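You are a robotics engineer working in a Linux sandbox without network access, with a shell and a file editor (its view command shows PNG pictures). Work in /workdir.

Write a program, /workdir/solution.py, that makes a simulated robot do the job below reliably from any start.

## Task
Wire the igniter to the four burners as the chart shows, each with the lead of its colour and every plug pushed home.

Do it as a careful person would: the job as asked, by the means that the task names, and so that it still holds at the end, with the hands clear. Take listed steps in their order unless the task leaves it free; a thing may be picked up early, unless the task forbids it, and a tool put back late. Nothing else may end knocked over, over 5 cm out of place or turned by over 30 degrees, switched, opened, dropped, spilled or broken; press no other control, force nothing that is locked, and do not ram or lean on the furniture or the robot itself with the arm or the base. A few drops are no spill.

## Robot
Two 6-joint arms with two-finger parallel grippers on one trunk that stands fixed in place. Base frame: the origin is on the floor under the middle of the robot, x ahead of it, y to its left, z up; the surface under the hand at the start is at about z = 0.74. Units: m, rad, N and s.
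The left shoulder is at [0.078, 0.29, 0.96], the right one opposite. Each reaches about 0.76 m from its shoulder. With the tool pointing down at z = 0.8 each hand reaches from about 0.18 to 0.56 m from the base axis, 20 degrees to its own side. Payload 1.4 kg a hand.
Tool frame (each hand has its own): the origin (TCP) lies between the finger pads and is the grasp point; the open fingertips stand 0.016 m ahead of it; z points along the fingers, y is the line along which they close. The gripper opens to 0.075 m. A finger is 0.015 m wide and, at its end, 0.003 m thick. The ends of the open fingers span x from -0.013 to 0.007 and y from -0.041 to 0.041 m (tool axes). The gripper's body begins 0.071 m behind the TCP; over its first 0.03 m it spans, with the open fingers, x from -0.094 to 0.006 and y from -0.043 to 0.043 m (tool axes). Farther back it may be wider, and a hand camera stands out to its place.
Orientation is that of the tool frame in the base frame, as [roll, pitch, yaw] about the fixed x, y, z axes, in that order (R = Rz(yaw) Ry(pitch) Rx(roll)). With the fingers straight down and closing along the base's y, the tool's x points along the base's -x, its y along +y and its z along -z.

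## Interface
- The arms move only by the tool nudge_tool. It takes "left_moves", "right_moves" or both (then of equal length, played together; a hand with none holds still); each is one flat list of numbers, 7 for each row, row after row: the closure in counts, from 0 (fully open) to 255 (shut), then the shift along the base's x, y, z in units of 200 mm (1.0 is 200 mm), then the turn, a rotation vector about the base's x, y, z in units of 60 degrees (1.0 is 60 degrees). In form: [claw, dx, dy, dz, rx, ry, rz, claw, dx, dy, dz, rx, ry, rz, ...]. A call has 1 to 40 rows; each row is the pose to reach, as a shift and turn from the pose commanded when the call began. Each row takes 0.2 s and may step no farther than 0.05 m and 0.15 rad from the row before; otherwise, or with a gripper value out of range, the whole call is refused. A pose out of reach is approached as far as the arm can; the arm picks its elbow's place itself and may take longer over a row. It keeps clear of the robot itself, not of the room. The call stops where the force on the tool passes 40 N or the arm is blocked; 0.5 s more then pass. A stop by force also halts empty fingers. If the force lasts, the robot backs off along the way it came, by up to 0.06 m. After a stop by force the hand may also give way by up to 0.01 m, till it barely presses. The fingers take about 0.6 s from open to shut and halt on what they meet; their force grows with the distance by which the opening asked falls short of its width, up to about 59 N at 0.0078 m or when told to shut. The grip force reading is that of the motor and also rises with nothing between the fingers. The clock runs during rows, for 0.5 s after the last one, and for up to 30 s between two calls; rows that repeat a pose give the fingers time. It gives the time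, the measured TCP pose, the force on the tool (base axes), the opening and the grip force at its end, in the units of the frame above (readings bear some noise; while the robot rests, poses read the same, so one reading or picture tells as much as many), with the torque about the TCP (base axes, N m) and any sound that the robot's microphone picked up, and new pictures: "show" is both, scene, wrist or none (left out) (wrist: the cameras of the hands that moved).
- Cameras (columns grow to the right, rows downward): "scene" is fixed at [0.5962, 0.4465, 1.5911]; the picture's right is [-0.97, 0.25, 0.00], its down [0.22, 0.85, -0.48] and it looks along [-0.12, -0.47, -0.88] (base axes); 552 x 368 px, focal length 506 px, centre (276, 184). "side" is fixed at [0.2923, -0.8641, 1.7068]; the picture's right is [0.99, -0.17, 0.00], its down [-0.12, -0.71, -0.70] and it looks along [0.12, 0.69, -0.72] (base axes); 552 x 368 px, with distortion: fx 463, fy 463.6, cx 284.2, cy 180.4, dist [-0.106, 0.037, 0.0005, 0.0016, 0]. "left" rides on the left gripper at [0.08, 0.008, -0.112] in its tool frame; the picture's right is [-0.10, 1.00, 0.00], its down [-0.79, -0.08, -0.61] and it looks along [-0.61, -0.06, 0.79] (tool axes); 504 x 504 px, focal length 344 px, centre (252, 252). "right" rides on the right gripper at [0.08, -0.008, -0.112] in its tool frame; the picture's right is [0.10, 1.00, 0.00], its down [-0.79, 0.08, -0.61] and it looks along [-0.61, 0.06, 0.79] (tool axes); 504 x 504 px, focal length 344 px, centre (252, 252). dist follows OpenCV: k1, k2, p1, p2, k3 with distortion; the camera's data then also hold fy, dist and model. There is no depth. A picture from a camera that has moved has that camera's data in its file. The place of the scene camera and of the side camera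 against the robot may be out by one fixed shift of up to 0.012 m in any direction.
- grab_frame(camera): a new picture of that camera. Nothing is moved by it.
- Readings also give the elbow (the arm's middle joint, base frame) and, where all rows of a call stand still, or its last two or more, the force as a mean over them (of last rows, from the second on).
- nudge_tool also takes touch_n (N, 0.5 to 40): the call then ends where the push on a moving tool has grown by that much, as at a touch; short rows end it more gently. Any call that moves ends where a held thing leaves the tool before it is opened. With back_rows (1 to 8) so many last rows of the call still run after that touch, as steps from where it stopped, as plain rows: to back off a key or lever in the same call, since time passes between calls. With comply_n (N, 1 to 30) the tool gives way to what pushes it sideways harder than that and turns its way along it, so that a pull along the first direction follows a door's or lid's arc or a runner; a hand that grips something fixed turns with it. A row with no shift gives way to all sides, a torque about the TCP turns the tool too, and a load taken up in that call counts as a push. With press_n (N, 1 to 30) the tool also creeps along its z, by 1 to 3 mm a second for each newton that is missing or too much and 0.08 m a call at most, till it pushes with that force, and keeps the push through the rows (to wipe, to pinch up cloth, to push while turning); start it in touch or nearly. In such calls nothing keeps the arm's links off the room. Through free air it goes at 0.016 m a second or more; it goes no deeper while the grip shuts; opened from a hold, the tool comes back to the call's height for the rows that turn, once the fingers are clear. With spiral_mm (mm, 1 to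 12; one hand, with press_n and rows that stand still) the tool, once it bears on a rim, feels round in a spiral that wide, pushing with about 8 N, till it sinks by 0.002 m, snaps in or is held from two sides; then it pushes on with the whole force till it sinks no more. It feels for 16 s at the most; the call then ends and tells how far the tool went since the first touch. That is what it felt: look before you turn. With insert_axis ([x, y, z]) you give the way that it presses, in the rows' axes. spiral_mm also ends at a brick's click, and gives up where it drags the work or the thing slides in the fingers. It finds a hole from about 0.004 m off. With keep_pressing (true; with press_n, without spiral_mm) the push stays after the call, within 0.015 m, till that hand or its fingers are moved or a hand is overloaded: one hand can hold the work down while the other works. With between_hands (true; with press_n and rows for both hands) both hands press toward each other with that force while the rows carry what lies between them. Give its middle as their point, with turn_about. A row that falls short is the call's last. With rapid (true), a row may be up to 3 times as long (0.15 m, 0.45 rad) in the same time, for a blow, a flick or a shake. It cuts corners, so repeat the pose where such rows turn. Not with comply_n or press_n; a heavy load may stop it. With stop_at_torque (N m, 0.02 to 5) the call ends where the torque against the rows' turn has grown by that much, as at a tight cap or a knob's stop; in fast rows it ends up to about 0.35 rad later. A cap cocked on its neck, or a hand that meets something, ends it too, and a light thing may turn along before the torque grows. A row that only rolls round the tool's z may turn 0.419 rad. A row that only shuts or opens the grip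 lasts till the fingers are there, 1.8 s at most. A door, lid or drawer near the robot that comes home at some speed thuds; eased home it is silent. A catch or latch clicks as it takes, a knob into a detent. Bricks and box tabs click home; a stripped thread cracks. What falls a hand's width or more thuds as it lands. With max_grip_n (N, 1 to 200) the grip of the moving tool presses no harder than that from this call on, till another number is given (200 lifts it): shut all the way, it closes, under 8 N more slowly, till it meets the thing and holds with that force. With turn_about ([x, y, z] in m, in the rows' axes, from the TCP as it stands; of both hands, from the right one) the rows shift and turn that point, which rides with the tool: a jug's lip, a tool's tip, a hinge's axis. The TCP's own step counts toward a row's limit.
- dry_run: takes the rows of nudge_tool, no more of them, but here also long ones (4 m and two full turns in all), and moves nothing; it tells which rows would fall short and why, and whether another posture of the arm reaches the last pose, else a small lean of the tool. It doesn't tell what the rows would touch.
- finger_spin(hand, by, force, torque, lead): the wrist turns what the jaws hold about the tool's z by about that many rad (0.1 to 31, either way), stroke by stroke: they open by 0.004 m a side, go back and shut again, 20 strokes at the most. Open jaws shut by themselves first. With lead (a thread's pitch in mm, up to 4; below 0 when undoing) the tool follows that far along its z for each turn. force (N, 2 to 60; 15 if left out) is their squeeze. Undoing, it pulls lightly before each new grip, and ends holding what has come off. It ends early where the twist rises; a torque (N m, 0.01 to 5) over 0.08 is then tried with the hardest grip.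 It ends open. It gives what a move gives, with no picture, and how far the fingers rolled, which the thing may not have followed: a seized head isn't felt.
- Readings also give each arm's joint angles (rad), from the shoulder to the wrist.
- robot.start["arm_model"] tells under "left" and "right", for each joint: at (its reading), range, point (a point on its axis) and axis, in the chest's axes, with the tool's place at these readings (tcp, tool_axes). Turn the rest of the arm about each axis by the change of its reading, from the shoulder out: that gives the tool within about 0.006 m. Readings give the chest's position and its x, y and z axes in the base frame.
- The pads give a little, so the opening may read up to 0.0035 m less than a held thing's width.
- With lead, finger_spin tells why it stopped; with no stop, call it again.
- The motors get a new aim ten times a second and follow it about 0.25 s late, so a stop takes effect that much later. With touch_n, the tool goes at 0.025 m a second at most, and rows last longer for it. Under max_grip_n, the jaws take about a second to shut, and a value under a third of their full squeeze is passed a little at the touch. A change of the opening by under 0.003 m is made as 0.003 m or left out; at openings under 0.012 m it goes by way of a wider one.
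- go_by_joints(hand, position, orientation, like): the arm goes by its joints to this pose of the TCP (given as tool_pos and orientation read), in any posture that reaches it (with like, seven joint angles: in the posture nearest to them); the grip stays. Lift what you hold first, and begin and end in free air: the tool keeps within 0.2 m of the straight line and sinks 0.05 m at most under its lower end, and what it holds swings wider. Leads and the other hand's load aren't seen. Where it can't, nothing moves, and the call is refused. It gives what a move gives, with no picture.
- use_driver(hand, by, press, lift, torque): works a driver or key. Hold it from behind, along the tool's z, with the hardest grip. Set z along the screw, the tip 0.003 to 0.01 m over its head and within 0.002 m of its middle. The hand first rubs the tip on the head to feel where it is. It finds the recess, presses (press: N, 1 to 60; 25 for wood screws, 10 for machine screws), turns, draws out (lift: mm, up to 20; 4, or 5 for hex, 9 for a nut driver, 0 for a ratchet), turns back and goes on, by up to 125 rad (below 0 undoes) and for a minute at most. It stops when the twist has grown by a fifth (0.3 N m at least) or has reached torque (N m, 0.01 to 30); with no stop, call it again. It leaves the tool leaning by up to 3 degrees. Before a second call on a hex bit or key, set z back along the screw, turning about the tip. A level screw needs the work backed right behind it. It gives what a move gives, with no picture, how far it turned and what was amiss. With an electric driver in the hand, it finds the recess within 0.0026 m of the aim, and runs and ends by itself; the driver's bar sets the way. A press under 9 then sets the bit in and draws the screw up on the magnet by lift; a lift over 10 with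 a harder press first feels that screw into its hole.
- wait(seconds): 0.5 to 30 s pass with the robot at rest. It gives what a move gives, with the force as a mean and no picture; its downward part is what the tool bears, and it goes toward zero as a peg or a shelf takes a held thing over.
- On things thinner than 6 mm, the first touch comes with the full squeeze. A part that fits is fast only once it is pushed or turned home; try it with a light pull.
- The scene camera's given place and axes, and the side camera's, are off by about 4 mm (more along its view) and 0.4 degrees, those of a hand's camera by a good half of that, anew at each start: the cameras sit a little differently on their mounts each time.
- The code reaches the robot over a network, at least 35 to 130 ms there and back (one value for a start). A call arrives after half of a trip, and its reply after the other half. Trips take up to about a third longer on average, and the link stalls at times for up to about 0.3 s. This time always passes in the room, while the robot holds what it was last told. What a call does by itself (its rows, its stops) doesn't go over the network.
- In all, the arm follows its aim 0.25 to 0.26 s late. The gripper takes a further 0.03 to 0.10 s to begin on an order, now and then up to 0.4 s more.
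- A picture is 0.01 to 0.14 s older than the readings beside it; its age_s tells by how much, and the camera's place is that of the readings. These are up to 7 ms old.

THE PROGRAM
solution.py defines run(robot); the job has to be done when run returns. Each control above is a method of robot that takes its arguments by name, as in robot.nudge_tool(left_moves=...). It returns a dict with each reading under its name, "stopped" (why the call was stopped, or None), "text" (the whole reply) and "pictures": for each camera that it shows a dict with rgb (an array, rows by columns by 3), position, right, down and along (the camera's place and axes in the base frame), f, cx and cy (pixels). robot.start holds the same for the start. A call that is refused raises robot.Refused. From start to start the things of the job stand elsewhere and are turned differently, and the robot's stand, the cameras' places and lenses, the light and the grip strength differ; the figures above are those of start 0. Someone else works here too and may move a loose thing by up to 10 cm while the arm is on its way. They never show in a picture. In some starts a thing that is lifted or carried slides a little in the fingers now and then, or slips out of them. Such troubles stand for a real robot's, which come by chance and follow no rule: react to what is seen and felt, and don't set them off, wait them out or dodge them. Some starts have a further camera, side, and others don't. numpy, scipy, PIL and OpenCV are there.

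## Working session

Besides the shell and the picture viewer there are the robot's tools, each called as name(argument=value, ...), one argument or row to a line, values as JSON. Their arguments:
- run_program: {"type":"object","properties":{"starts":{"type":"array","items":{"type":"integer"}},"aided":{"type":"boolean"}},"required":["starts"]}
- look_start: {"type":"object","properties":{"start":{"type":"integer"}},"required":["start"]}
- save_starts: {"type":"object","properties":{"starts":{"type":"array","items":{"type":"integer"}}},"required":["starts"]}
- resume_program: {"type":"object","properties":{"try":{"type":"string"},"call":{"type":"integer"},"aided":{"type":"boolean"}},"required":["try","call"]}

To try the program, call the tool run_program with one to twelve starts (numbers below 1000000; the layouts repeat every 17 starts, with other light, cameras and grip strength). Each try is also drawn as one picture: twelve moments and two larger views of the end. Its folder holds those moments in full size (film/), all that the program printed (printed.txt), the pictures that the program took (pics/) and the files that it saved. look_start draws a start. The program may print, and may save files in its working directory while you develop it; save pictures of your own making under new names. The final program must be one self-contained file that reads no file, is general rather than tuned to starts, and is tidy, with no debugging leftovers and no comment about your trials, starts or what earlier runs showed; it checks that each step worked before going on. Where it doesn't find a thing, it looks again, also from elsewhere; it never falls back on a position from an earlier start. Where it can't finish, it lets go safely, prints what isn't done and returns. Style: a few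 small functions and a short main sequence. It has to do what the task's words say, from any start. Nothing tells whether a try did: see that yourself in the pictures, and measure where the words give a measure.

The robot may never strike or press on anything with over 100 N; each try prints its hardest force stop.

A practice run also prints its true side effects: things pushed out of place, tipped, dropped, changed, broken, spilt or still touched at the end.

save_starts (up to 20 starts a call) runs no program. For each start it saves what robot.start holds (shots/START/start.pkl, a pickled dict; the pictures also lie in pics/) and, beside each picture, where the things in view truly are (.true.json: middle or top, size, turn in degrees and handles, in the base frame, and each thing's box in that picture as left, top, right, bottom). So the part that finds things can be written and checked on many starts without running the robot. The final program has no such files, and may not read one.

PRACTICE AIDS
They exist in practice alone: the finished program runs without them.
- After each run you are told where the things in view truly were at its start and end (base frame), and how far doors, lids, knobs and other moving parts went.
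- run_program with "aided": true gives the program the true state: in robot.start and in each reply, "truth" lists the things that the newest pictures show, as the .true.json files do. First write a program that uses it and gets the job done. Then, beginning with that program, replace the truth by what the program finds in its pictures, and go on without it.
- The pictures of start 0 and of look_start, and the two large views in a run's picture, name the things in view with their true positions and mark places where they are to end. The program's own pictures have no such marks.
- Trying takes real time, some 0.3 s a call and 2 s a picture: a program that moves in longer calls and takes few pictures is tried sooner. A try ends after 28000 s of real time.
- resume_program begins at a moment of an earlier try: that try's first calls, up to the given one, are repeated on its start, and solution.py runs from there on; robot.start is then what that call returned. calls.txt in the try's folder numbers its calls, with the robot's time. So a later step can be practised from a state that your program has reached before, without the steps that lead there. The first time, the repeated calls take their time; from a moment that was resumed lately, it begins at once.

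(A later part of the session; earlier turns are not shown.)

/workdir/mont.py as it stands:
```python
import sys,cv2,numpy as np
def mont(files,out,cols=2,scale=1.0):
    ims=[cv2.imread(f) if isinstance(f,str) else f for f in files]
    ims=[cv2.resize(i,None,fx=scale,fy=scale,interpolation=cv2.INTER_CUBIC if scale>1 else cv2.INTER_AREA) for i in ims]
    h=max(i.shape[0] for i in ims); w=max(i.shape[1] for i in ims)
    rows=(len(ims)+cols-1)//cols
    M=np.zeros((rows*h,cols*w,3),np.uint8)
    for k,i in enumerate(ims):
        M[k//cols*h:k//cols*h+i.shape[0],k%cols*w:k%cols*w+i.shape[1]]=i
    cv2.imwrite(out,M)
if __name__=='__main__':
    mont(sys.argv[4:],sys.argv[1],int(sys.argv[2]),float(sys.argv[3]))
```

```bash
cd /workdir && wc -l part1.py part2.py part3.py harness.py dbg.py && cat part1.py
```

```text
  303 part1.py
  185 part2.py
  364 part3.py
   60 harness.py
   46 dbg.py
  958 total
"""Wires the igniter to the four burners as the chart shows.

Every place is given in the frame of the rail that carries them: the origin lies in the middle of
the row of sockets, x points into the sockets, y along the row to the robot's left, and z up.
"""
from collections import namedtuple
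from contextlib import suppress
from itertools import combinations, product

import cv2
import numpy as np
from scipy.ndimage import map_coordinates
from scipy.optimize import least_squares, linear_sum_assignment

X, Y, Z = np.eye(3)
COLOURS = ('red', 'yellow', 'blue', 'white')
SOCKETS = np.outer([.186, .118, .06, .02, -.02, -.06, -.118, -.186], Y)
IGNITER = [2, 3, 4, 5]
TABLE = -.036
LYING = TABLE + .0065
# The rail's plate, the igniter and the two pairs of burners, each by two opposite corners.
RAIL = [np.array(box) for box in ([[-.006, -.233, TABLE], [.07, .233, TABLE + .006]],
                                  [[0, -.081, TABLE], [.055, .081, .034]],
                                  [[-.003, .092, TABLE], [.055, .212, .062]],
                                  [[-.003, -.212, TABLE], [.055, -.092, .062]])]
PLUGGED = np.array([[-.045, -.008, -.008], [0, .008, .008]])


class Setback(Exception):
    """A step didn't work out."""


# Geometry

def frame(position=(0, 0, 0), turn=(0, 0, 0)):
    pose = np.eye(4)
    pose[:3, :3] = cv2.Rodrigues(np.array(turn, float))[0]
    pose[:3, 3] = position
    return pose


def turned(axis, degrees):
    return frame(turn=axis * np.radians(degrees))


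def carry(pose, points):
    return np.asarray(points) @ pose[:3, :3].T + pose[:3, 3]


def gap(a, b):
    """The shift and the rotation vector that take pose a to pose b."""
    return np.r_[b[:3, 3] - a[:3, 3], cv2.Rodrigues(b[:3, :3] @ a[:3, :3].T)[0].ravel()]


def distance(a, b):
    return np.linalg.norm(a[:3, 3] - b[:3, 3])


def hand_pose(position, yaw=0, tilt=0):
    """The fingers point down, then lean `tilt` degrees forward; forward is `yaw` degrees from x."""
    return frame(position) @ turned(Z, yaw) @ turned(Y, 180 - tilt)


def view_pose(point, reach, yaw, dip):
    """The hand's pose from which its camera sees a point clear of the fingers, `dip` degrees down."""
    return hand_pose(point, yaw, 74 - dip) @ frame(reach * np.array([.274, 0, -.962]) - [.08, 0, -.112])


# Pictures

def colour_masks(rgb):
    """Sorts the pixels by colour, after balancing the picture on the green mat."""
    rgb = cv2.GaussianBlur(np.float32(rgb) / 255, (0, 0), .6)
    for _ in range(2):
        hue, saturation, value = cv2.split(cv2.cvtColor(rgb, cv2.COLOR_RGB2HSV))
        mat = (hue > 110) & (hue < 185) & (saturation > .24) & (value > .12)
        if mat.sum() > 2000:
            rgb = rgb * np.float32([.31, .6, .475]) / np.median(rgb[mat][::7], axis=0)
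    return {'mat': mat,
            'dark': value < .4,
            'red': ((hue < 13) | (hue > 335)) & (saturation > .4) & (value > .25),
            'orange': (hue > 8) & (hue < 36) & (saturation > .45) & (value > .25),
            'yellow': (hue > 33) & (hue < 75) & (saturation > .42) & (value > .3),
            'blue': (hue > 198) & (hue < 240) & (saturation > .42) & (value > .25),
            'white': (saturation < .22) & (value > .5),
            'pale': (saturation < .3) & (value > .36)}


class View:
    """A picture from a hand camera, and the joint angles at which it was taken."""

    def __init__(self, arm, picture):
        self.q, self.rgb = arm.measured() + arm.slack * arm.PLAY, picture['rgb']
        self.focal, self.centre = picture['f'], np.array([picture['cx'], picture['cy']]) - .5
        self.camera = arm.pose(self.q) @ arm.mount
        self.masks = colour_masks(self.rgb)
        smooth = cv2.GaussianBlur(np.float32(self.rgb), (0, 0), .8)
        dx, dy = (np.int16(cv2.Sobel(smooth, -1, *order)) for order in ((1, 0), (0, 1)))
        self.slopes = np.float32(np.stack([dx, dy], axis=-1))
        self.edges = np.argwhere(cv2.Canny(dx, dy, 24, 40, L2gradient=True))[:, ::-1]

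    def project(self, points, camera=None):
        camera = self.camera if camera is None else camera
        local = (np.asarray(points) - camera[:3, 3]) @ camera[:3, :3]
        return local[..., :2] / np.maximum(local[..., 2:], 1e-3) * self.focal + self.centre

    def shows(self, point, border=15):
        return (np.abs(self.project(point) - self.centre) < self.centre - border).all()

    def rectify(self, image, centre, across, down, half):
        """Samples `image` on a grid in space, `half` steps of `across` and of `down` each way."""
        a, b = np.meshgrid(np.arange(-half[0], half[0] + 1), np.arange(-half[1], half[1] + 1))
        pixels = self.project(centre + a[..., None] * across + b[..., None] * down)
        return cv2.remap(np.float32(image), np.float32(pixels.clip(-9, 9999)), None, cv2.INTER_LINEAR)


def blobs(mask, smallest, largest):
    """The mask's connected parts within a range of areas, each as a mask."""
    count, labels, stats, _ = cv2.connectedComponentsWithStats(np.uint8(mask))
    return [np.uint8(labels == i) for i in range(1, count) if smallest <= stats[i, cv2.CC_STAT_AREA] <= largest]


def middle(blob):
    x, y, width, height = cv2.boundingRect(blob)
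    return np.array([x + (width - 1) / 2, y + (height - 1) / 2])


def corners(box):
    return np.array(list(product(*box.T)))


def orange_rings(view):
    """The pixels of the igniter's four socket rings from left to right, or None."""
    rings = [middle(blob) for blob in blobs(view.masks['orange'], 30, 2000)
             if view.masks['dark'][cv2.dilate(blob, None, iterations=2) > cv2.dilate(blob, None)].mean() > .6]
    for row in map(np.array, combinations(sorted(rings, key=lambda ring: -ring[0]), 4)):
        steps = np.diff(row, axis=0)
        if np.linalg.norm(np.diff(steps, axis=0), axis=1).max() < .35 * np.linalg.norm(steps[1]):
            return row
    return None


def match_rings(view, reach=.005, step=.0004):
    """The pixels of the empty sockets that are in sight near their expected places, by socket."""
    radius = np.hypot(*np.mgrid[-29:30, -29:30]) * step
    template = cv2.GaussianBlur(np.float32((radius < .0092) - 1.3 * (radius < .003)), (0, 0), 1.2)
    margin, rings = int(reach / step), {}
    for index, socket in enumerate(SOCKETS):
        patch = view.rectify(view.rgb[..., 0], socket, Y * step, Z * step, [29 + margin] * 2)
        score = cv2.matchTemplate(patch, template, cv2.TM_CCOEFF_NORMED)
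        _, best, _, (i, j) = cv2.minMaxLoc(score)
        if view.shows(socket) and best > .8 and 0 < min(i, j) and max(i, j) < 2 * margin:
            di, dj = ((a - c) / (a + c - 2 * b) / 2 for a, b, c in (score[j, i - 1:i + 2], score[j - 1:j + 2, i]))
            rings[index] = view.project(socket + step * np.array([0, i + di - margin, j + dj - margin]))
    return rings


def fingertip(views, guess, reach=24):
    """The pixel of a fingertip: the top of what stays dark from picture to picture."""
    corner = guess.astype(int) - reach
    dark = np.all([view.masks['dark'][corner[1]:, corner[0]:][:2 * reach, :2 * reach] for view in views], axis=0)
    rows, columns = np.nonzero(max(blobs(dark, 1, dark.size), key=np.sum))
    return corner + [columns[rows < rows.min() + 3].mean(), rows.min() - .5]


# The chart

def glyph(patch):
    """The bright character in the middle of a patch, cut out and brought to one size and contrast."""
    bright = patch > (patch.min() + patch.max()) / 2 - 1
    near = np.outer(*map(np.hanning, patch.shape))
    x, y, width, height = cv2.boundingRect(max(blobs(bright, 1, bright.size), key=lambda blob: (blob * near).sum()))
    shape = cv2.GaussianBlur(cv2.resize(patch[y:y + height, x:x + width], (20, 24)), (0, 0), 1.2).ravel()
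    return (shape - shape.mean()) / (np.linalg.norm(shape - shape.mean()) + 1e-9)


def socket_labels(sightings):
    """The character over each socket."""
    labels = []
    for index, socket in enumerate(SOCKETS):
        patches = [view.rectify(view.rgb[..., 1], socket + Z * .0215, -Y * .0003, -Z * .0003, (24, 24))
                   for view, rings in sightings if index in rings]
        labels.append(glyph(255 - np.median(patches, axis=0)))
    return np.array(labels)


def stripes(view, colour):
    """The left and right end of each straight bar of a colour."""
    for blob in blobs(view.masks[colour], 200, 4000):
        pixels = np.argwhere(blob)[:, ::-1]
        centre, (_, _, axes) = pixels.mean(0), np.linalg.svd(pixels - pixels.mean(0), full_matrices=False)
        length, width = np.std((pixels - centre) @ axes.T, axis=0) * 12 ** .5
        if length > 8 * width and len(pixels) > .8 * length * width:
            along = axes[0] * np.sign(axes[0, 0])
            yield centre + np.outer(np.percentile((pixels - centre) @ along, [99, 1]), along)


def read_chart(view, labels):
    """The colour that each socket is to get, or None where the chart can't be read in this picture.

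    The coloured stripes fix the chart's grid; the white one takes the row that reads best."""
    best, wiring = .6, None
    for *bars, white in product(*(stripes(view, colour) for colour in COLOURS[:3]), range(4)):
        ranks = np.argsort(np.argsort([-bar[:, 1].mean() for bar in bars]))
        heights = 40 + 72 * np.r_[ranks + (ranks >= white), white]
        warp = cv2.findHomography(np.concatenate(bars), np.float32([[x, y] for y in heights[:3] for x in (75, 375)]))[0]
        chart = cv2.warpPerspective(np.float32(view.rgb[..., 1]), warp, (450, 300))
        likeness = np.array([glyph(chart[y - 26:y + 27, x - 26:x + 27]) for y in heights for x in (40, 410)]) @ labels.T
        sockets = linear_sum_assignment(likeness, maximize=True)[1]
        worst = likeness[range(8), sockets].min()
        if read_chart.dev is None or worst > read_chart.dev[3]: read_chart.dev = chart, likeness, sockets, worst  # dev
        if worst > best and (np.isin(sockets, IGNITER).reshape(4, 2).sum(1) == 1).all():
            best, wiring = worst, {int(socket): COLOURS[i // 2] for i, socket in enumerate(sockets)}
    return wiring


read_chart.dev = None  # dev


# Plugs: a plug's frame lies in the middle of its body, with x along the pin.

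Plug = namedtuple('Plug', 'colour pose share')
BODY = np.array([(np.array([.013, .0065, .0065]) - .0009 * (np.arange(3) != i)) * sign
                 for i in range(3) for sign in product((-1, 1), repeat=3)])


def outline(view, pose):
    return cv2.convexHull(np.float32(view.project(carry(pose, BODY))))[:, 0]


def edges_near(view, colour, pose, reach=.007):
    """Edges near a plug with its colour on the inner side: their places and outward normals."""
    hull, margin = outline(view, pose), reach * view.focal / distance(pose, view.camera)
    points = view.edges[((view.edges > hull.min(0) - margin) & (view.edges < hull.max(0) + margin)).all(1)]
    slopes = view.slopes[points[:, 1], points[:, 0]]
    normals = slopes[range(len(points)), np.linalg.norm(slopes, axis=2).argmax(1)]
    points, normals = np.r_[points, points], np.r_[normals, -normals]
    normals /= np.linalg.norm(normals, axis=1)[:, None]
    steps = np.arange(-2.25, 2.3, .5)
    across = (points[:, None] + steps[:, None] * normals[:, None]).clip(0, 2 * view.centre)
    profiles = np.stack([map_coordinates(view.rgb[..., i], across.T[::-1], float, order=1).T for i in range(3)], axis=2)
    weights = np.linalg.norm(np.diff(profiles, axis=1), axis=2) ** 3 + 1e-9
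    points = points + (weights @ (steps[1:] - .25) / weights.sum(1))[:, None] * normals
    inner = view.masks['pale' if colour == 'white' else colour][tuple(across[:, 0].round().astype(int).T[::-1])]
    return points[inner], normals[inner]


def fit_plug(view, colour, guess, spread):
    """Fits a plug's outline to a picture, and tells what share of that outline the picture shows.

    `spread` tells how far off each of the guess's six coordinates may be."""
    points, outward = edges_near(view, colour, guess)
    spread, x = np.array(spread), np.zeros(6)
    steps = np.repeat([1e-4, 5e-3], 3) / spread

    def pose(x):
        return guess @ frame(*np.split(x * spread, 2))

    def misses(x):
        hull = outline(view, pose(x))
        normals = (np.roll(hull, -1, 0) - hull)[:, ::-1] * [1, -1]
        normals /= np.linalg.norm(normals, axis=1)[:, None] + 1e-9
        beyond = points @ normals.T - (normals * hull).sum(1)
        return beyond.max(1), (normals[beyond.argmax(1)] * outward).sum(1) > .85

    for tolerance in (5, 4, 3, 2, 1.5, 1, 1, .7, .7, .7, .7):
        miss, alike = misses(x)
        slopes = np.transpose([(misses(x + step * unit)[0] - miss) / step for step, unit in zip(steps, np.eye(6))])
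        weighted = slopes.T * alike / (1 + (miss / tolerance) ** 2) ** 2 / (2 * tolerance) ** 2
        x = x - np.linalg.solve(weighted @ slopes + np.eye(6), weighted @ miss + x)
    miss, alike = misses(x)
    return Plug(colour, pose(x), (alike & (np.abs(miss) < .8)).sum() / cv2.arcLength(outline(view, pose(x)), True))


def plug_template(yaw, step):
    """A plug with its cable as seen from above, with a border that counts against a match."""
    down, across = np.mgrid[-22:23, -22:23] * step
    x, y = np.tensordot(turned(Z, -yaw)[:2, :2], [across, down], 1)
    plug = (abs(x) < .013) & (abs(y) < .0065) | (x < 0) & (x > -.031) & (abs(y) < .0025)
    border = (abs(x) < .031) & (abs(y) < .014) & ~plug & ~((x > 0) & (x < .023) & (abs(y) < .003))
    return np.float32(plug / plug.sum() - .8 * border / border.sum())


def find_plugs(view, colour, boxes, step=.0015):
    """The plugs of a colour that a picture shows on the mat, outside of these boxes."""
    centre, half, eye = np.array([-.14, 0, LYING]), np.array([150, 370]), view.camera[:3, 3]
    plan = view.rectify(view.masks[colour], centre, X * step, Y * step, half)
    for box in boxes:
        rays = corners(box) - eye
        hidden = (eye + rays * (LYING - eye[2]) / rays[:, 2:] - centre)[:, :2] / step + half
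        cv2.fillConvexPoly(plan, cv2.convexHull(np.int32(hidden.round())), 0)
    scores = np.array([cv2.filter2D(plan, -1, plug_template(yaw, step)) for yaw in range(0, 360, 15)])
    plugs = []
    while scores.max() > .58 and len(plugs) < 5:
        turn, row, column = np.unravel_index(scores.argmax(), scores.shape)
        find_plugs.dev.append(scores.max())  # dev
        scores[:, max(row - 12, 0):row + 13, max(column - 12, 0):column + 13] = 0
        guess = frame(centre + step * np.r_[[column, row] - half, 0]) @ turned(Z, 15 * turn)
        plugs.append(fit_plug(view, colour, guess, [.005, .005, 1e-4, 1e-3, 1e-3, .3]))
    return [plug for plug in plugs if plug.share > .52]


find_plugs.dev = []  # dev
```

```bash
cd /workdir && cat part2.py
```

```text
# Arms

class Arm:
    """One arm, moved by its joint angles through a model that is fitted to what its camera sees."""

    JOINTS = [0, 1, 3, 4, 5, 6]
    STIFFNESS = np.array([80, 80, 80, 9.5, 10, 10])
    STICTION = np.array([4, 10, -16, 12, 3, 5]) * 1e-3
    PLAY = np.array([.0018, 0, 0, 0, 0, 0])
    OPEN = .075
    PARKED = np.array([-.3, -.1, 1.8, 1.35, 1.57, -.3])
    # The model's unknowns: the rail's place and turn, the joints' offsets, their sag under the
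    # hand's weight, the hand's shift and turn, and the play that this weight takes up in the wrist.
    USUAL = np.r_[.5, 0, .776, 0, np.zeros(6), .04, 0, 0, np.zeros(6), .0035]
    SPREAD = np.r_[.3, .3, .01, .2, [.035] * 6, .03, .03, .05, [.0015] * 3, [.004] * 3, .0015]

    def __init__(self, robot, side):
        self.robot, self.side, self.reply = robot, side, robot.start
        self.outward = 1 if side == 'left' else -1
        model, picture = robot.start['arm_model'][side], robot.start['pictures'][side]
        chest = frame(robot.start['chest position'])
        chest[:3, :3] = np.transpose(robot.start['chest axes'])
        self.zero, self.limits, points, axes = (np.array(model[key])[self.JOINTS] for key in ('at', 'range', 'point', 'axis'))
        self.points = carry(chest, points)
        self.axes = axes / np.linalg.norm(axes, axis=1)[:, None] @ chest[:3, :3].T
        self.tool = chest @ frame(model['tcp'], cv2.Rodrigues(np.transpose(model['tool_axes']))[0])
        camera_axes = np.transpose([picture[key] for key in ('right', 'down', 'along')])
        self.mount = np.linalg.inv(self.reading()) @ frame(picture['position'], cv2.Rodrigues(camera_axes)[0])
        self.model, self.sightings = self.USUAL.copy(), {}
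        self.command, self.opening, self.slack = self.measured(), self.OPEN, 0

    def reading(self):
        roll, pitch, yaw = self.reply[self.side + '_orientation']
        return frame(self.reply[self.side + '_tool_pos'], Z * yaw) @ frame(turn=Y * pitch) @ frame(turn=X * roll)

    def width(self):
        return self.reply[self.side + '_gripper_width']

    def chain(self, q):
        """The tool's pose as the robot reckons it, in the base frame, and its Jacobian."""
        pose, axes, points = np.eye(4), [], []
        for axis, point, angle in zip(self.axes, self.points, q - self.zero):
            axes.append(pose[:3, :3] @ axis)
            points.append(pose[:3, :3] @ point + pose[:3, 3])
            step = frame(turn=axis * angle)
            step[:3, 3] = point - step[:3, :3] @ point
            pose = pose @ step
        pose = pose @ self.tool
        return pose, np.vstack([np.cross(axes, pose[:3, 3] - points).T, np.transpose(axes)])

    def torques(self, q, force, point):
        """The joint torques for a force (base axes) at a point of the tool."""
        pose, jacobian = self.chain(q)
        return np.r_[force, np.cross(pose[:3, :3] @ point, force)] @ jacobian

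    def pose(self, q=None, model=None):
        """The tool's true pose in the rail's frame."""
        q, model = self.measured() if q is None else q, self.model if model is None else model
        load = self.torques(q, -Z, (-.044, 0, -.11))
        sag = np.r_[0, load[1:4] * model[10:13], np.tanh(load[4] / .005) * model[19], 0]
        rail = frame(model[:3], Z * model[3])
        return np.linalg.inv(rail) @ self.chain(q + model[4:10] + sag)[0] @ frame(model[13:16], model[16:19])

    def solve(self, error, q):
        """Newton's method on the joints; None where the error doesn't vanish."""
        weights = np.array([1, 1, 1, .2, .2, .2])
        for _ in range(20):
            rest, jacobian = error(q) * weights, self.chain(q)[1] * weights[:, None]
            if np.linalg.norm(rest) < 3e-5:
                return q
            step = np.linalg.solve(jacobian.T @ jacobian + 1e-5 * np.eye(6), jacobian.T @ rest)
            q = q + step * min(1, .5 / np.abs(step).max())
        return None

    def measured(self):
        """The joint angles, from the tool's pose, which is read more finely than they are."""
        rough, reading = np.array(self.reply[self.side + '_joint angles'])[self.JOINTS], self.reading()
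        q = self.solve(lambda q: gap(self.chain(q)[0], reading), rough)
        return rough if q is None else q

    def angles(self, pose, near=(.3, .6, 1.4, .9, 1.57, 0), margin=.02):
        """The joint angles for a true pose, or None where it is out of reach."""
        q = self.solve(lambda q: gap(self.pose(q), pose), np.array(near))
        return q if q is not None and (np.abs(q - self.limits.mean(1)) < np.ptp(self.limits, axis=1) / 2 - margin).all() else None

    def reaches(self, *poses):
        return all(self.angles(pose, margin=.06) is not None for pose in poses)

    def play(self, path, opening=None, **options):
        """Runs through a list of joint angles; tells whether it got to the end."""
        self.opening = self.opening if opening is None else opening
        claw = round(255 * (1 - self.opening / self.OPEN))
        for first in range(0, len(path), 40):
            part, origin = path[first:first + 40], self.chain(self.command)[0]
            rows = [np.r_[claw, gap(origin, self.chain(q)[0]) / np.repeat([.2, np.pi / 3], 3)] for q in part]
            for turn in np.diff([q[0] for q in [self.command] + part]):
                self.slack = np.clip(self.slack - turn / .008, -1, 1)
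            self.reply = self.robot.nudge_tool(**{self.side + '_moves': np.ravel(rows).tolist()}, **options)
            self.command = self.measured() if self.reply['stopped'] else part[-1]
            if self.reply['stopped']:
                return False
        return True

    def line(self, start, end, step=.035):
        """Evenly spaced joint angles from start to end."""
        move = gap(self.chain(start)[0], self.chain(end)[0])
        rows = max(np.linalg.norm(move[:3]) / step, np.linalg.norm(move[3:]) / .11, np.abs(end - start).max() / .11)
        return list(np.linspace(start, end, int(rows) + 2)[1:])

    def straight(self, start, end, step):
        """Joint angles from start to end that keep the tool on a straight line where it can be."""
        guide, path = self.line(start, end, .07)[1::2], [start]
        places = np.linspace(self.pose(start)[:3, 3], self.pose(end)[:3, 3], len(self.line(start, end, .07)) + 1)[2::2]
        for q, place in zip(guide, places):
            pose = self.pose(q)
            pose[:3, 3] = place
            straight = self.angles(pose, q)
            path += self.line(path[-1], q if straight is None else straight, step)
        return path[1:] + self.line(path[-1], end, step)

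    def pushing(self, pose, force):
        """The command under which the soft joints push along x with this force at this pose."""
        q = self.angles(pose, self.command)
        if q is None:
            raise Setback('the socket is out of reach')
        return q + self.torques(q, frame(turn=Z * self.model[3])[:3, 0] * force, (0, 0, .016)) / self.STIFFNESS

    def dither(self, q, rows):
        """A dying shake about q, which frees the joints from their friction."""
        return [q + self.STICTION * 2 * (1 - i / rows) * (-1) ** i for i in range(rows + 1)]

    def go(self, *poses, opening=None, step=.035, settle=0):
        """Goes through these poses; `settle` rows of dither bring the tool exactly to the last."""
        path = [self.command]
        for pose in poses:
            q = self.angles(pose, path[-1])
            q = self.angles(pose) if q is None else q
            if q is None:
                raise Setback('a pose is out of reach')
            path += self.straight(path[-1], q, step)
        if not self.play(path[1:] + (self.dither(q, settle) if settle else []), opening):
            raise Setback(self.reply['stopped'])

    def grip(self, opening):
        self.play([self.command] * 4, opening)

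    def holds(self):
        return self.opening == 0 and self.width() > .002

    def park(self):
        if not np.array_equal(self.command, self.PARKED):
            self.play(self.straight(self.command, self.PARKED, .04))

    def look(self):
        self.play([self.command], show='wrist')
        return View(self, self.reply['pictures'][self.side])

    def find_mount(self, views):
        """Corrects the camera's place on the hand by where it sees the open fingertips."""
        tips = [[.006, side * (self.width() / 2 + .0018), .016] for side in (-1, 1)]
        pixels = [fingertip(views, guess) for guess in views[0].project(tips, self.mount)]
        fit = least_squares(lambda shift: (views[0].project(tips, frame(shift) @ self.mount) - pixels).ravel(), np.zeros(3))
        self.mount = frame(fit.x) @ self.mount
        log(self.side, 'mount', fit.x * 1e3, fit.fun.round(1))  # dev

    def calibrate(self, view, rings):
        """Adds a picture's sockets to those seen so far, and fits the model to all of them."""
        if not rings:
            return
        self.sightings[view] = rings

        def residuals(x):
            model = self.USUAL + x * self.SPREAD
            misses = [view.project(SOCKETS[list(rings)], self.pose(view.q, model) @ self.mount) - list(rings.values())
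                      for view, rings in self.sightings.items()]
            return np.r_[np.ravel(np.concatenate(misses)) / .6, x]

        before = np.abs(view.project(SOCKETS[list(rings)]) - list(rings.values())).max()  # dev
        fit = least_squares(residuals, (self.model - self.USUAL) / self.SPREAD, x_scale='jac', ftol=1e-3, max_nfev=15)
        self.model = self.USUAL + fit.x * self.SPREAD
        for view in self.sightings:
            view.camera = self.pose(view.q) @ self.mount
        log(f'  calibrate {list(rings)} before {before:.1f} rms {np.sqrt(np.mean(fit.fun[:-20] ** 2)) * .6:.2f}')  # dev
```

```bash
cd /workdir && cat part3.py
```

```text
# Getting to know the rail

def survey_pose(arm, shift=(0, 0)):
    return view_pose([shift[0] - .14, (.2 + shift[1]) * arm.outward, LYING], .41, 0, 64)


def sight_rail(arm, view):
    """Fits the arm's model to the sockets in a picture; tells whether the igniter was in it."""
    rings = orange_rings(view)
    if rings is not None:
        arm.calibrate(view, dict(zip(IGNITER, rings)))
        arm.calibrate(view, match_rings(view))
    return rings is not None


def learn(arm):
    """Finds the rail, and how the arm and its camera truly stand to it."""
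    views = [arm.look()]
    for x, y in product((-.17, -.24), (0, .13, -.13)):
        if arm.reaches(hand_pose([x, y, .22], 0, 20)):
            arm.go(hand_pose([x, y, .22], 0, 20))
            views.append(arm.look())
            if orange_rings(views[-1]) is not None:
                break
    else:
        raise Setback('the igniter is nowhere to be seen')
    arm.find_mount(views + [View(arm, arm.robot.start['pictures'][arm.side])])
    sight_rail(arm, views[-1])
    for y, reach, yaw, dip in ((0, .26, 0, 48), (0, .25, -42, 42), (0, .24, 25, 36), (.06, .22, 0, 28)):
        pose = view_pose(Y * y * arm.outward, reach, yaw * arm.outward, dip)
        if arm.reaches(pose):
            arm.go(pose, opening=0)
            sight_rail(arm, arm.look())
        else: log('  unreachable', y, yaw)  # dev
    arm.go(survey_pose(arm))
    sight_rail(arm, arm.look())
    arm.park()
    log(arm.model)  # dev


def read_wiring(arms):
    labels = socket_labels([sighting for arm in arms for sighting in arm.sightings.items()])
    for dip, y, arm in product((27, 33, 21), (0, .08), arms):
        pose = view_pose([.16, y * arm.outward, .09], .41, 0, dip)
        if arm.reaches(pose):
            arm.go(pose)
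            read_chart.dev = None  # dev
            wiring = read_chart(arm.look(), labels)
            log('chart', dip, y, arm.side, wiring, read_chart.dev and read_chart.dev[3])  # dev
            arm.park()
            if wiring:
                return wiring
    raise Setback('the chart is not readable')


def survey(arms, colours, plugged, shift):
    """Looks over the mat with both hands. Gives the loose plugs of these colours, and the pictures."""
    views, seen, plugs = [], [], []
    for arm in arms:
        if arm.reaches(survey_pose(arm, shift)):
            arm.go(survey_pose(arm, shift), opening=0)
            views.append(arm.look())
            arm.park()
    for view, colour in product(views, colours):
        seen += [(distance(plug.pose, view.camera), plug) for plug in find_plugs(view, colour, obstacles(plugged))]
    for _, plug in sorted(seen, key=lambda entry: entry[0]):
        if all(other.colour != plug.colour or distance(other.pose, plug.pose) > .015 for other in plugs):
            plugs.append(plug)
    log('survey', ' '.join(f'{p.colour[0]}({p.pose[0, 3] * 1e3:.0f},{p.pose[1, 3] * 1e3:.0f},{heading(p.pose):.0f}) {p.share:.2f}' for p in plugs))  # dev
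    return plugs, views


# Planning: a grasp's style is the hand's tilt along the plug, its lean to one side and its skew.

GRASP_OPENING = .024
TRAVEL = .09
TILT = 41
PLUGGING = sorted(product((TILT, TILT - 6), (0, 10, -10, 18, -18, 25, -25), (0, 12, -12)),
                  key=lambda style: abs(style[0] - TILT) + abs(style[1]) + abs(style[2]))
SHIFTING = PLUGGING + [(tilt, lean, skew) for lean in (0, 15, -15, 25, -25) for tilt in (25, 10) for skew in (0, 180)]
Job = namedtuple('Job', 'arm plug style socket')


def hand_points():
    """Points on the half-open fingers, the gripper's body and the camera, in the tool's frame."""
    def block(low, high):
        return list(product(*(np.linspace(a, b, int((b - a) / .014) + 2) for a, b in zip(low, high))))

    points = block((-.094, -.043, -.13), (.006, .043, -.07)) + block((.006, -.025, -.13), (.098, .025, -.094))
    for z, side in product(np.linspace(-.07, .016, 15), (-1, 1)):
        y = side * (GRASP_OPENING / 2 + np.interp(z, [-.055, -.03, -.011, .016], [.027, .015, .007, .002]))
        points += [(x, y, z) for x in np.linspace(.81 * z - .019, .006, 7)]
    return np.array(points)


HAND = hand_points()


def heading(pose):
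    return np.degrees(np.arctan2(pose[1, 0], pose[0, 0]))


def obstacles(plugged):
    return RAIL + [PLUGGED + SOCKETS[socket] for socket in plugged]


def clearance(poses, boxes):
    points = np.concatenate([carry(pose, HAND) for pose in poses])
    return min((np.linalg.norm(points - points.clip(*box), axis=1).min() for box in boxes), default=1)


def grasp_pose(plug, style):
    """The fingers' lowest corners come beside the plug, just high enough to pass over a cable."""
    tilt, lean, skew = style
    height = max(.004, .014 * np.sin(np.radians(abs(lean)))) - .0065
    corner = frame(plug[:3, 3]) @ turned(Z, heading(plug) + skew) @ frame([-.005 * tilt / TILT, 0, height])
    return corner @ turned(X, lean) @ hand_pose((0, 0, 0), 0, tilt) @ frame([-.006, 0, -.016])


def usual_hold(style):
    """Where a plug comes to sit in the tool's frame, once the fingers have squared it."""
    return np.linalg.inv(grasp_pose(np.eye(4), (style[0], 0, 180 * (style[2] == 180))))


def backed(pose, length):
    return pose @ frame(-Z * length)


def raised(pose):
    return frame(Z * max(TRAVEL - pose[2, 3], 0)) @ pose


def approach(plug, style):
    """The way in to a plug: overhead, down, along the fingers."""
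    grasp = grasp_pose(plug, style)
    return [raised(backed(grasp, .05) @ turned(Y, 10)), backed(grasp, .05), backed(grasp, .025), grasp]


def fits(plug, style, boxes):
    way = approach(plug, style)
    return clearance(way + [frame(Z * .03) @ way[1]], boxes) > .003


def at_socket(spot, hold, offset):
    """The hand's pose with the plug at this offset from home."""
    return frame(spot + offset - X * .013) @ np.linalg.inv(hold)


def find_job(arms, plug, styles, socket, plugged, others):
    """The plainest grasp that an arm can carry through; if it can, one clear of the other plugs."""
    loose = [np.percentile(carry(other.pose, BODY), [0, 100], axis=0) for other in others]
    styles = [style for style in styles if fits(plug.pose, style, obstacles(plugged))]
    styles.sort(key=lambda style: clearance([grasp_pose(plug.pose, style)], loose) < .001)
    for style, arm in product(styles, sorted(arms, key=lambda arm: arm.outward * plug.pose[1, 0])):
        ending = [] if socket is None else [at_socket(SOCKETS[socket], usual_hold(style), offset) for offset in (X * .01, [-.04, 0, .075])]
        if arm.reaches(*approach(plug.pose, style)[::-1], *ending):
            return Job(arm, plug, style, socket)
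    return None


def plan(arms, plugs, wiring, plugged, failures):
    """The next thing to do: plug in a plug that bars no other, or else move one to a better place."""
    def setbacks(plug):
        return sum(failed.colour == plug.colour and distance(failed.pose, plug.pose) < .03 for failed in failures)

    def free(plug, plugged):
        return any(fits(plug.pose, style, obstacles(plugged)) for style in PLUGGING)

    plugs = sorted(plugs, key=lambda plug: (setbacks(plug), -plug.pose[0, 3]))
    for plug in plugs:
        others = [other for other in plugs if other is not plug]
        sockets = [socket for socket in wiring if wiring[socket] == plug.colour and socket not in plugged]
        for socket in sorted(sockets, key=lambda socket: -SOCKETS[socket, 1] * plug.pose[1, 0]):
            if all(free(other, plugged | {socket}) or not free(other, plugged) for other in others):
                job = find_job(arms, plug, PLUGGING, socket, plugged, others)
                if job:
                    return job
        if not find_job(arms, plug, PLUGGING, sockets[0], plugged, others):
            job = find_job(arms, plug, SHIFTING, None, plugged, others)
            if job:
                return job
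    return next(filter(None, (find_job(arms, plug, SHIFTING, None, plugged, []) for plug in plugs)), None)


def clear_spot(arm, plug, hold, views):
    """A pose on bare mat, near this plug and well off the rail, where it can be put down and taken again."""
    def bare(spot):
        return max(view.rectify(view.masks['mat'], spot[:3, 3], spot[:3, 0] * .002, spot[:3, 1] * .002, (14, 10)).mean() for view in views)

    spots = [frame([x, y, LYING]) @ turned(Z, yaw) for x in (-.11, -.135, -.16, -.185)
             for y in np.arange(-.24, .25, .03) for yaw in (0, 35, -35, 70, -70)]
    spots.sort(key=lambda spot: distance(spot, plug) + .03 * np.linalg.norm(gap(spot, plug)[3:]) + .6 * (1 - bare(spot)))
    for spot in spots:
        hand = spot @ np.linalg.inv(hold)
        if arm.reaches(hand, raised(hand), *approach(spot, PLUGGING[0])):
            return spot
    raise Setback('there is no place to put the plug')


# Handling

def take(arm, plug, style):
    """Closes in on a plug by sight, grips it and lifts it."""
    arm.go(approach(plug.pose, style)[0], opening=GRASP_OPENING)
    views = [arm.look()]
    near = [found for found in find_plugs(views[0], plug.colour, [])
            if distance(found.pose, plug.pose) < .018 and found.pose[:3, 0] @ plug.pose[:3, 0] > .95]
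    if not near:
        raise Setback('the plug is no longer there')
    log('  above', desc(near[0].pose), round(near[0].share, 2)); show(views[0], near[0], 'above')  # dev
    arm.go(*approach(near[0].pose, style)[1:3], step=.025, settle=6)
    views.append(arm.look())
    plug = fit_plug(views, plug.colour, near[0].pose, [.005, .005, .003, .1, .05, .2])
    log('  near', desc(plug.pose), round(plug.share, 2)); show(views[1], plug, 'near')  # dev
    if plug.share < .5:
        raise Setback('the plug is no longer there')
    way = approach(plug.pose, style)
    arm.go(way[-1], step=.012, settle=8)
    log('  off', gap(way[-1], arm.pose())[:3] * 1e3)  # dev
    arm.grip(0)
    log('  width', arm.width())  # dev
    if not .0095 < arm.width() < .0138:
        arm.grip(GRASP_OPENING)
        raise Setback('the fingers did not close on the plug alone')
    arm.go(way[1], raised(way[1]), step=.025)


def measure_hold(arm, view, colour, hold):
    """Where the plug sits in the tool's frame in this picture."""
    hand = arm.pose(view.q)
    plug = fit_plug([view], colour, hand @ hold, [.003, .001, .003, .02, .1, .02])
    log('  hold', desc(np.linalg.inv(usual_hold(PLUGGING[0])) @ np.linalg.inv(hand) @ plug.pose), round(plug.share, 2), 'w', arm.width(), truth(colour)); show(view, plug, 'hold')  # dev
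    if not arm.holds() or plug.share < .4:
        raise Setback('the plug is not in the fingers')
    return np.linalg.inv(hand) @ plug.pose


def sight_socket(arm, colour, hold, socket):
    """Looks at a socket from beside it. Gives its place, and the plug's pose in the tool's frame."""
    arm.go(raised(at_socket(SOCKETS[socket], hold, [-.04, .03 * arm.outward, 0])))
    for side in (arm.outward, -arm.outward):
        arm.go(at_socket(SOCKETS[socket], hold, [-.04, .03 * side, .035]))
        view = arm.look()
        rings = match_rings(view)
        arm.calibrate(view, rings)
        hold = measure_hold(arm, view, colour, hold)
        if socket in rings:
            ray = view.camera[:3, :3] @ np.r_[(rings[socket] - view.centre) / view.focal, 1]
            return view.camera[:3, 3] - ray * view.camera[0, 3] / ray[0], hold
    raise Setback('the socket is not in sight')


def push_home(arm, spot, hold, force):
    """Enters the pin lightly, pushes, and tries the plug with a light pull; tells whether it is fast."""
    def depth():
        return (arm.pose() @ hold)[0, 3] + .013

    light = arm.pushing(at_socket(spot, hold, X * -.004), 4)
    arm.play(arm.line(arm.command, light, .004) + arm.dither(light, 4))
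    log('  light', round(depth() * 1e3, 1), desc(arm.pose() @ hold), arm.reply[arm.side + '_wrist_force'])  # dev
    home = at_socket(spot, hold, 0)
    hard, rest = arm.pushing(home, force), arm.pushing(home, 0)
    arm.play(arm.line(arm.command, hard, .015) + arm.line(hard, rest, .02))
    log('  hard', round(depth() * 1e3, 1), arm.reply.get('heard'), arm.reply[arm.side + '_wrist_force'])  # dev
    pull = arm.pushing(home, -4)
    arm.play(arm.line(arm.command, pull, .015) + arm.dither(pull, 4))
    log('  pull', round(depth() * 1e3, 1), arm.reply.get('heard'), arm.reply[arm.side + '_wrist_force'])  # dev
    return arm.holds() and depth() > -.0045


def plug_in(arm, colour, hold, socket):
    spot, hold = sight_socket(arm, colour, hold, socket)
    log('  spot', (spot - SOCKETS[socket]) * 1e3)  # dev
    arm.go(at_socket(spot, hold, [-.025, 0, .015]))
    for force, aside in ((20, 0), (25, 0), (25, Z), (25, -Z), (28, Y), (28, -Y)):
        arm.go(at_socket(spot, hold, X * -.018), settle=8)
        arm.command = arm.measured()
        hold = measure_hold(arm, arm.look(), colour, hold)
        arm.go(at_socket(spot + aside * .003, hold, X * -.014), settle=8)
        log('  aimed', desc(frame(-spot) @ arm.pose() @ hold))  # dev
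        if push_home(arm, spot + aside * .003, hold, force):
            arm.play(arm.line(arm.command, arm.pushing(at_socket(spot, hold, 0), 2)))
            return
    arm.go(at_socket(spot, hold, X * -.03))
    raise Setback('the plug does not go home')


def put_down(arm, hold, spot):
    hand = frame(Z * .002) @ spot @ np.linalg.inv(hold)
    arm.go(raised(arm.pose(arm.command)), raised(hand))
    arm.go(hand, step=.02, settle=4)


def let_go(arm):
    """Opens the fingers a little, draws them off along themselves and parks the arm."""
    arm.grip(GRASP_OPENING)
    pose = arm.pose()
    if pose[2, 3] < TRAVEL - .02:
        for way in ([backed(pose, .04), raised(backed(pose, .04))], [raised(pose)], [frame(Z * .04) @ pose]):
            if arm.reaches(*way):
                with suppress(Setback):
                    arm.go(*way, step=.025)
                break
    arm.park()


def carry_out(job, views):
    """Plugs a plug in, or else puts it down in a clear spot; tells whether it is plugged in."""
    arm, plug, style, socket = job
    log('JOB', arm.side, plug.colour, desc(plug.pose), style, socket)  # dev
    try:
        take(arm, plug, style)
        if socket is not None:
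            plug_in(arm, plug.colour, usual_hold(style), socket)
            return True
    except Setback as setback:
        print(f'{plug.colour} plug: {setback}')
        log('SETBACK', setback)  # dev
    if arm.holds():
        with suppress(Setback):
            put_down(arm, usual_hold(style), clear_spot(arm, plug.pose, usual_hold(style), views))
    return False


def wire_up(arms, wiring):
    """Plugs in one plug after another, each after a fresh look. Gives the sockets that are done."""
    plugged, failures = set(), []
    shifts = [(0, 0), (-.06, .08), (.04, -.1), (.06, .12)]
    while len(plugged) < len(wiring) and len(failures) < 20:
        colours = [colour for colour in COLOURS if any(wiring[socket] == colour for socket in wiring.keys() - plugged)]
        for shift in shifts:
            plugs, views = survey(arms, colours, plugged, shift)
            job = plan(arms, plugs, wiring, plugged, failures)
            if job:
                break
        else:
            break
        if carry_out(job, views):
            plugged.add(job.socket)
        else:
            failures.append(job.plug)
        let_go(job.arm)
    return plugged


def run(robot):
    arms = [Arm(robot, 'left'), Arm(robot, 'right')]
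    try:
        for arm in arms:
            arm.park()
        for arm in arms:
            learn(arm)
        wiring = read_wiring(arms)
        plugged = wire_up(arms, wiring)
    except (Setback, robot.Refused) as setback:
        print(f'Not done: {setback}')
        log('NOT DONE', setback)  # dev
        for arm in arms:
            let_go(arm)
        return
    for socket in sorted(wiring.keys() - plugged):
        print(f'Not done: socket {socket + 1} from the left has no {wiring[socket]} plug')
```

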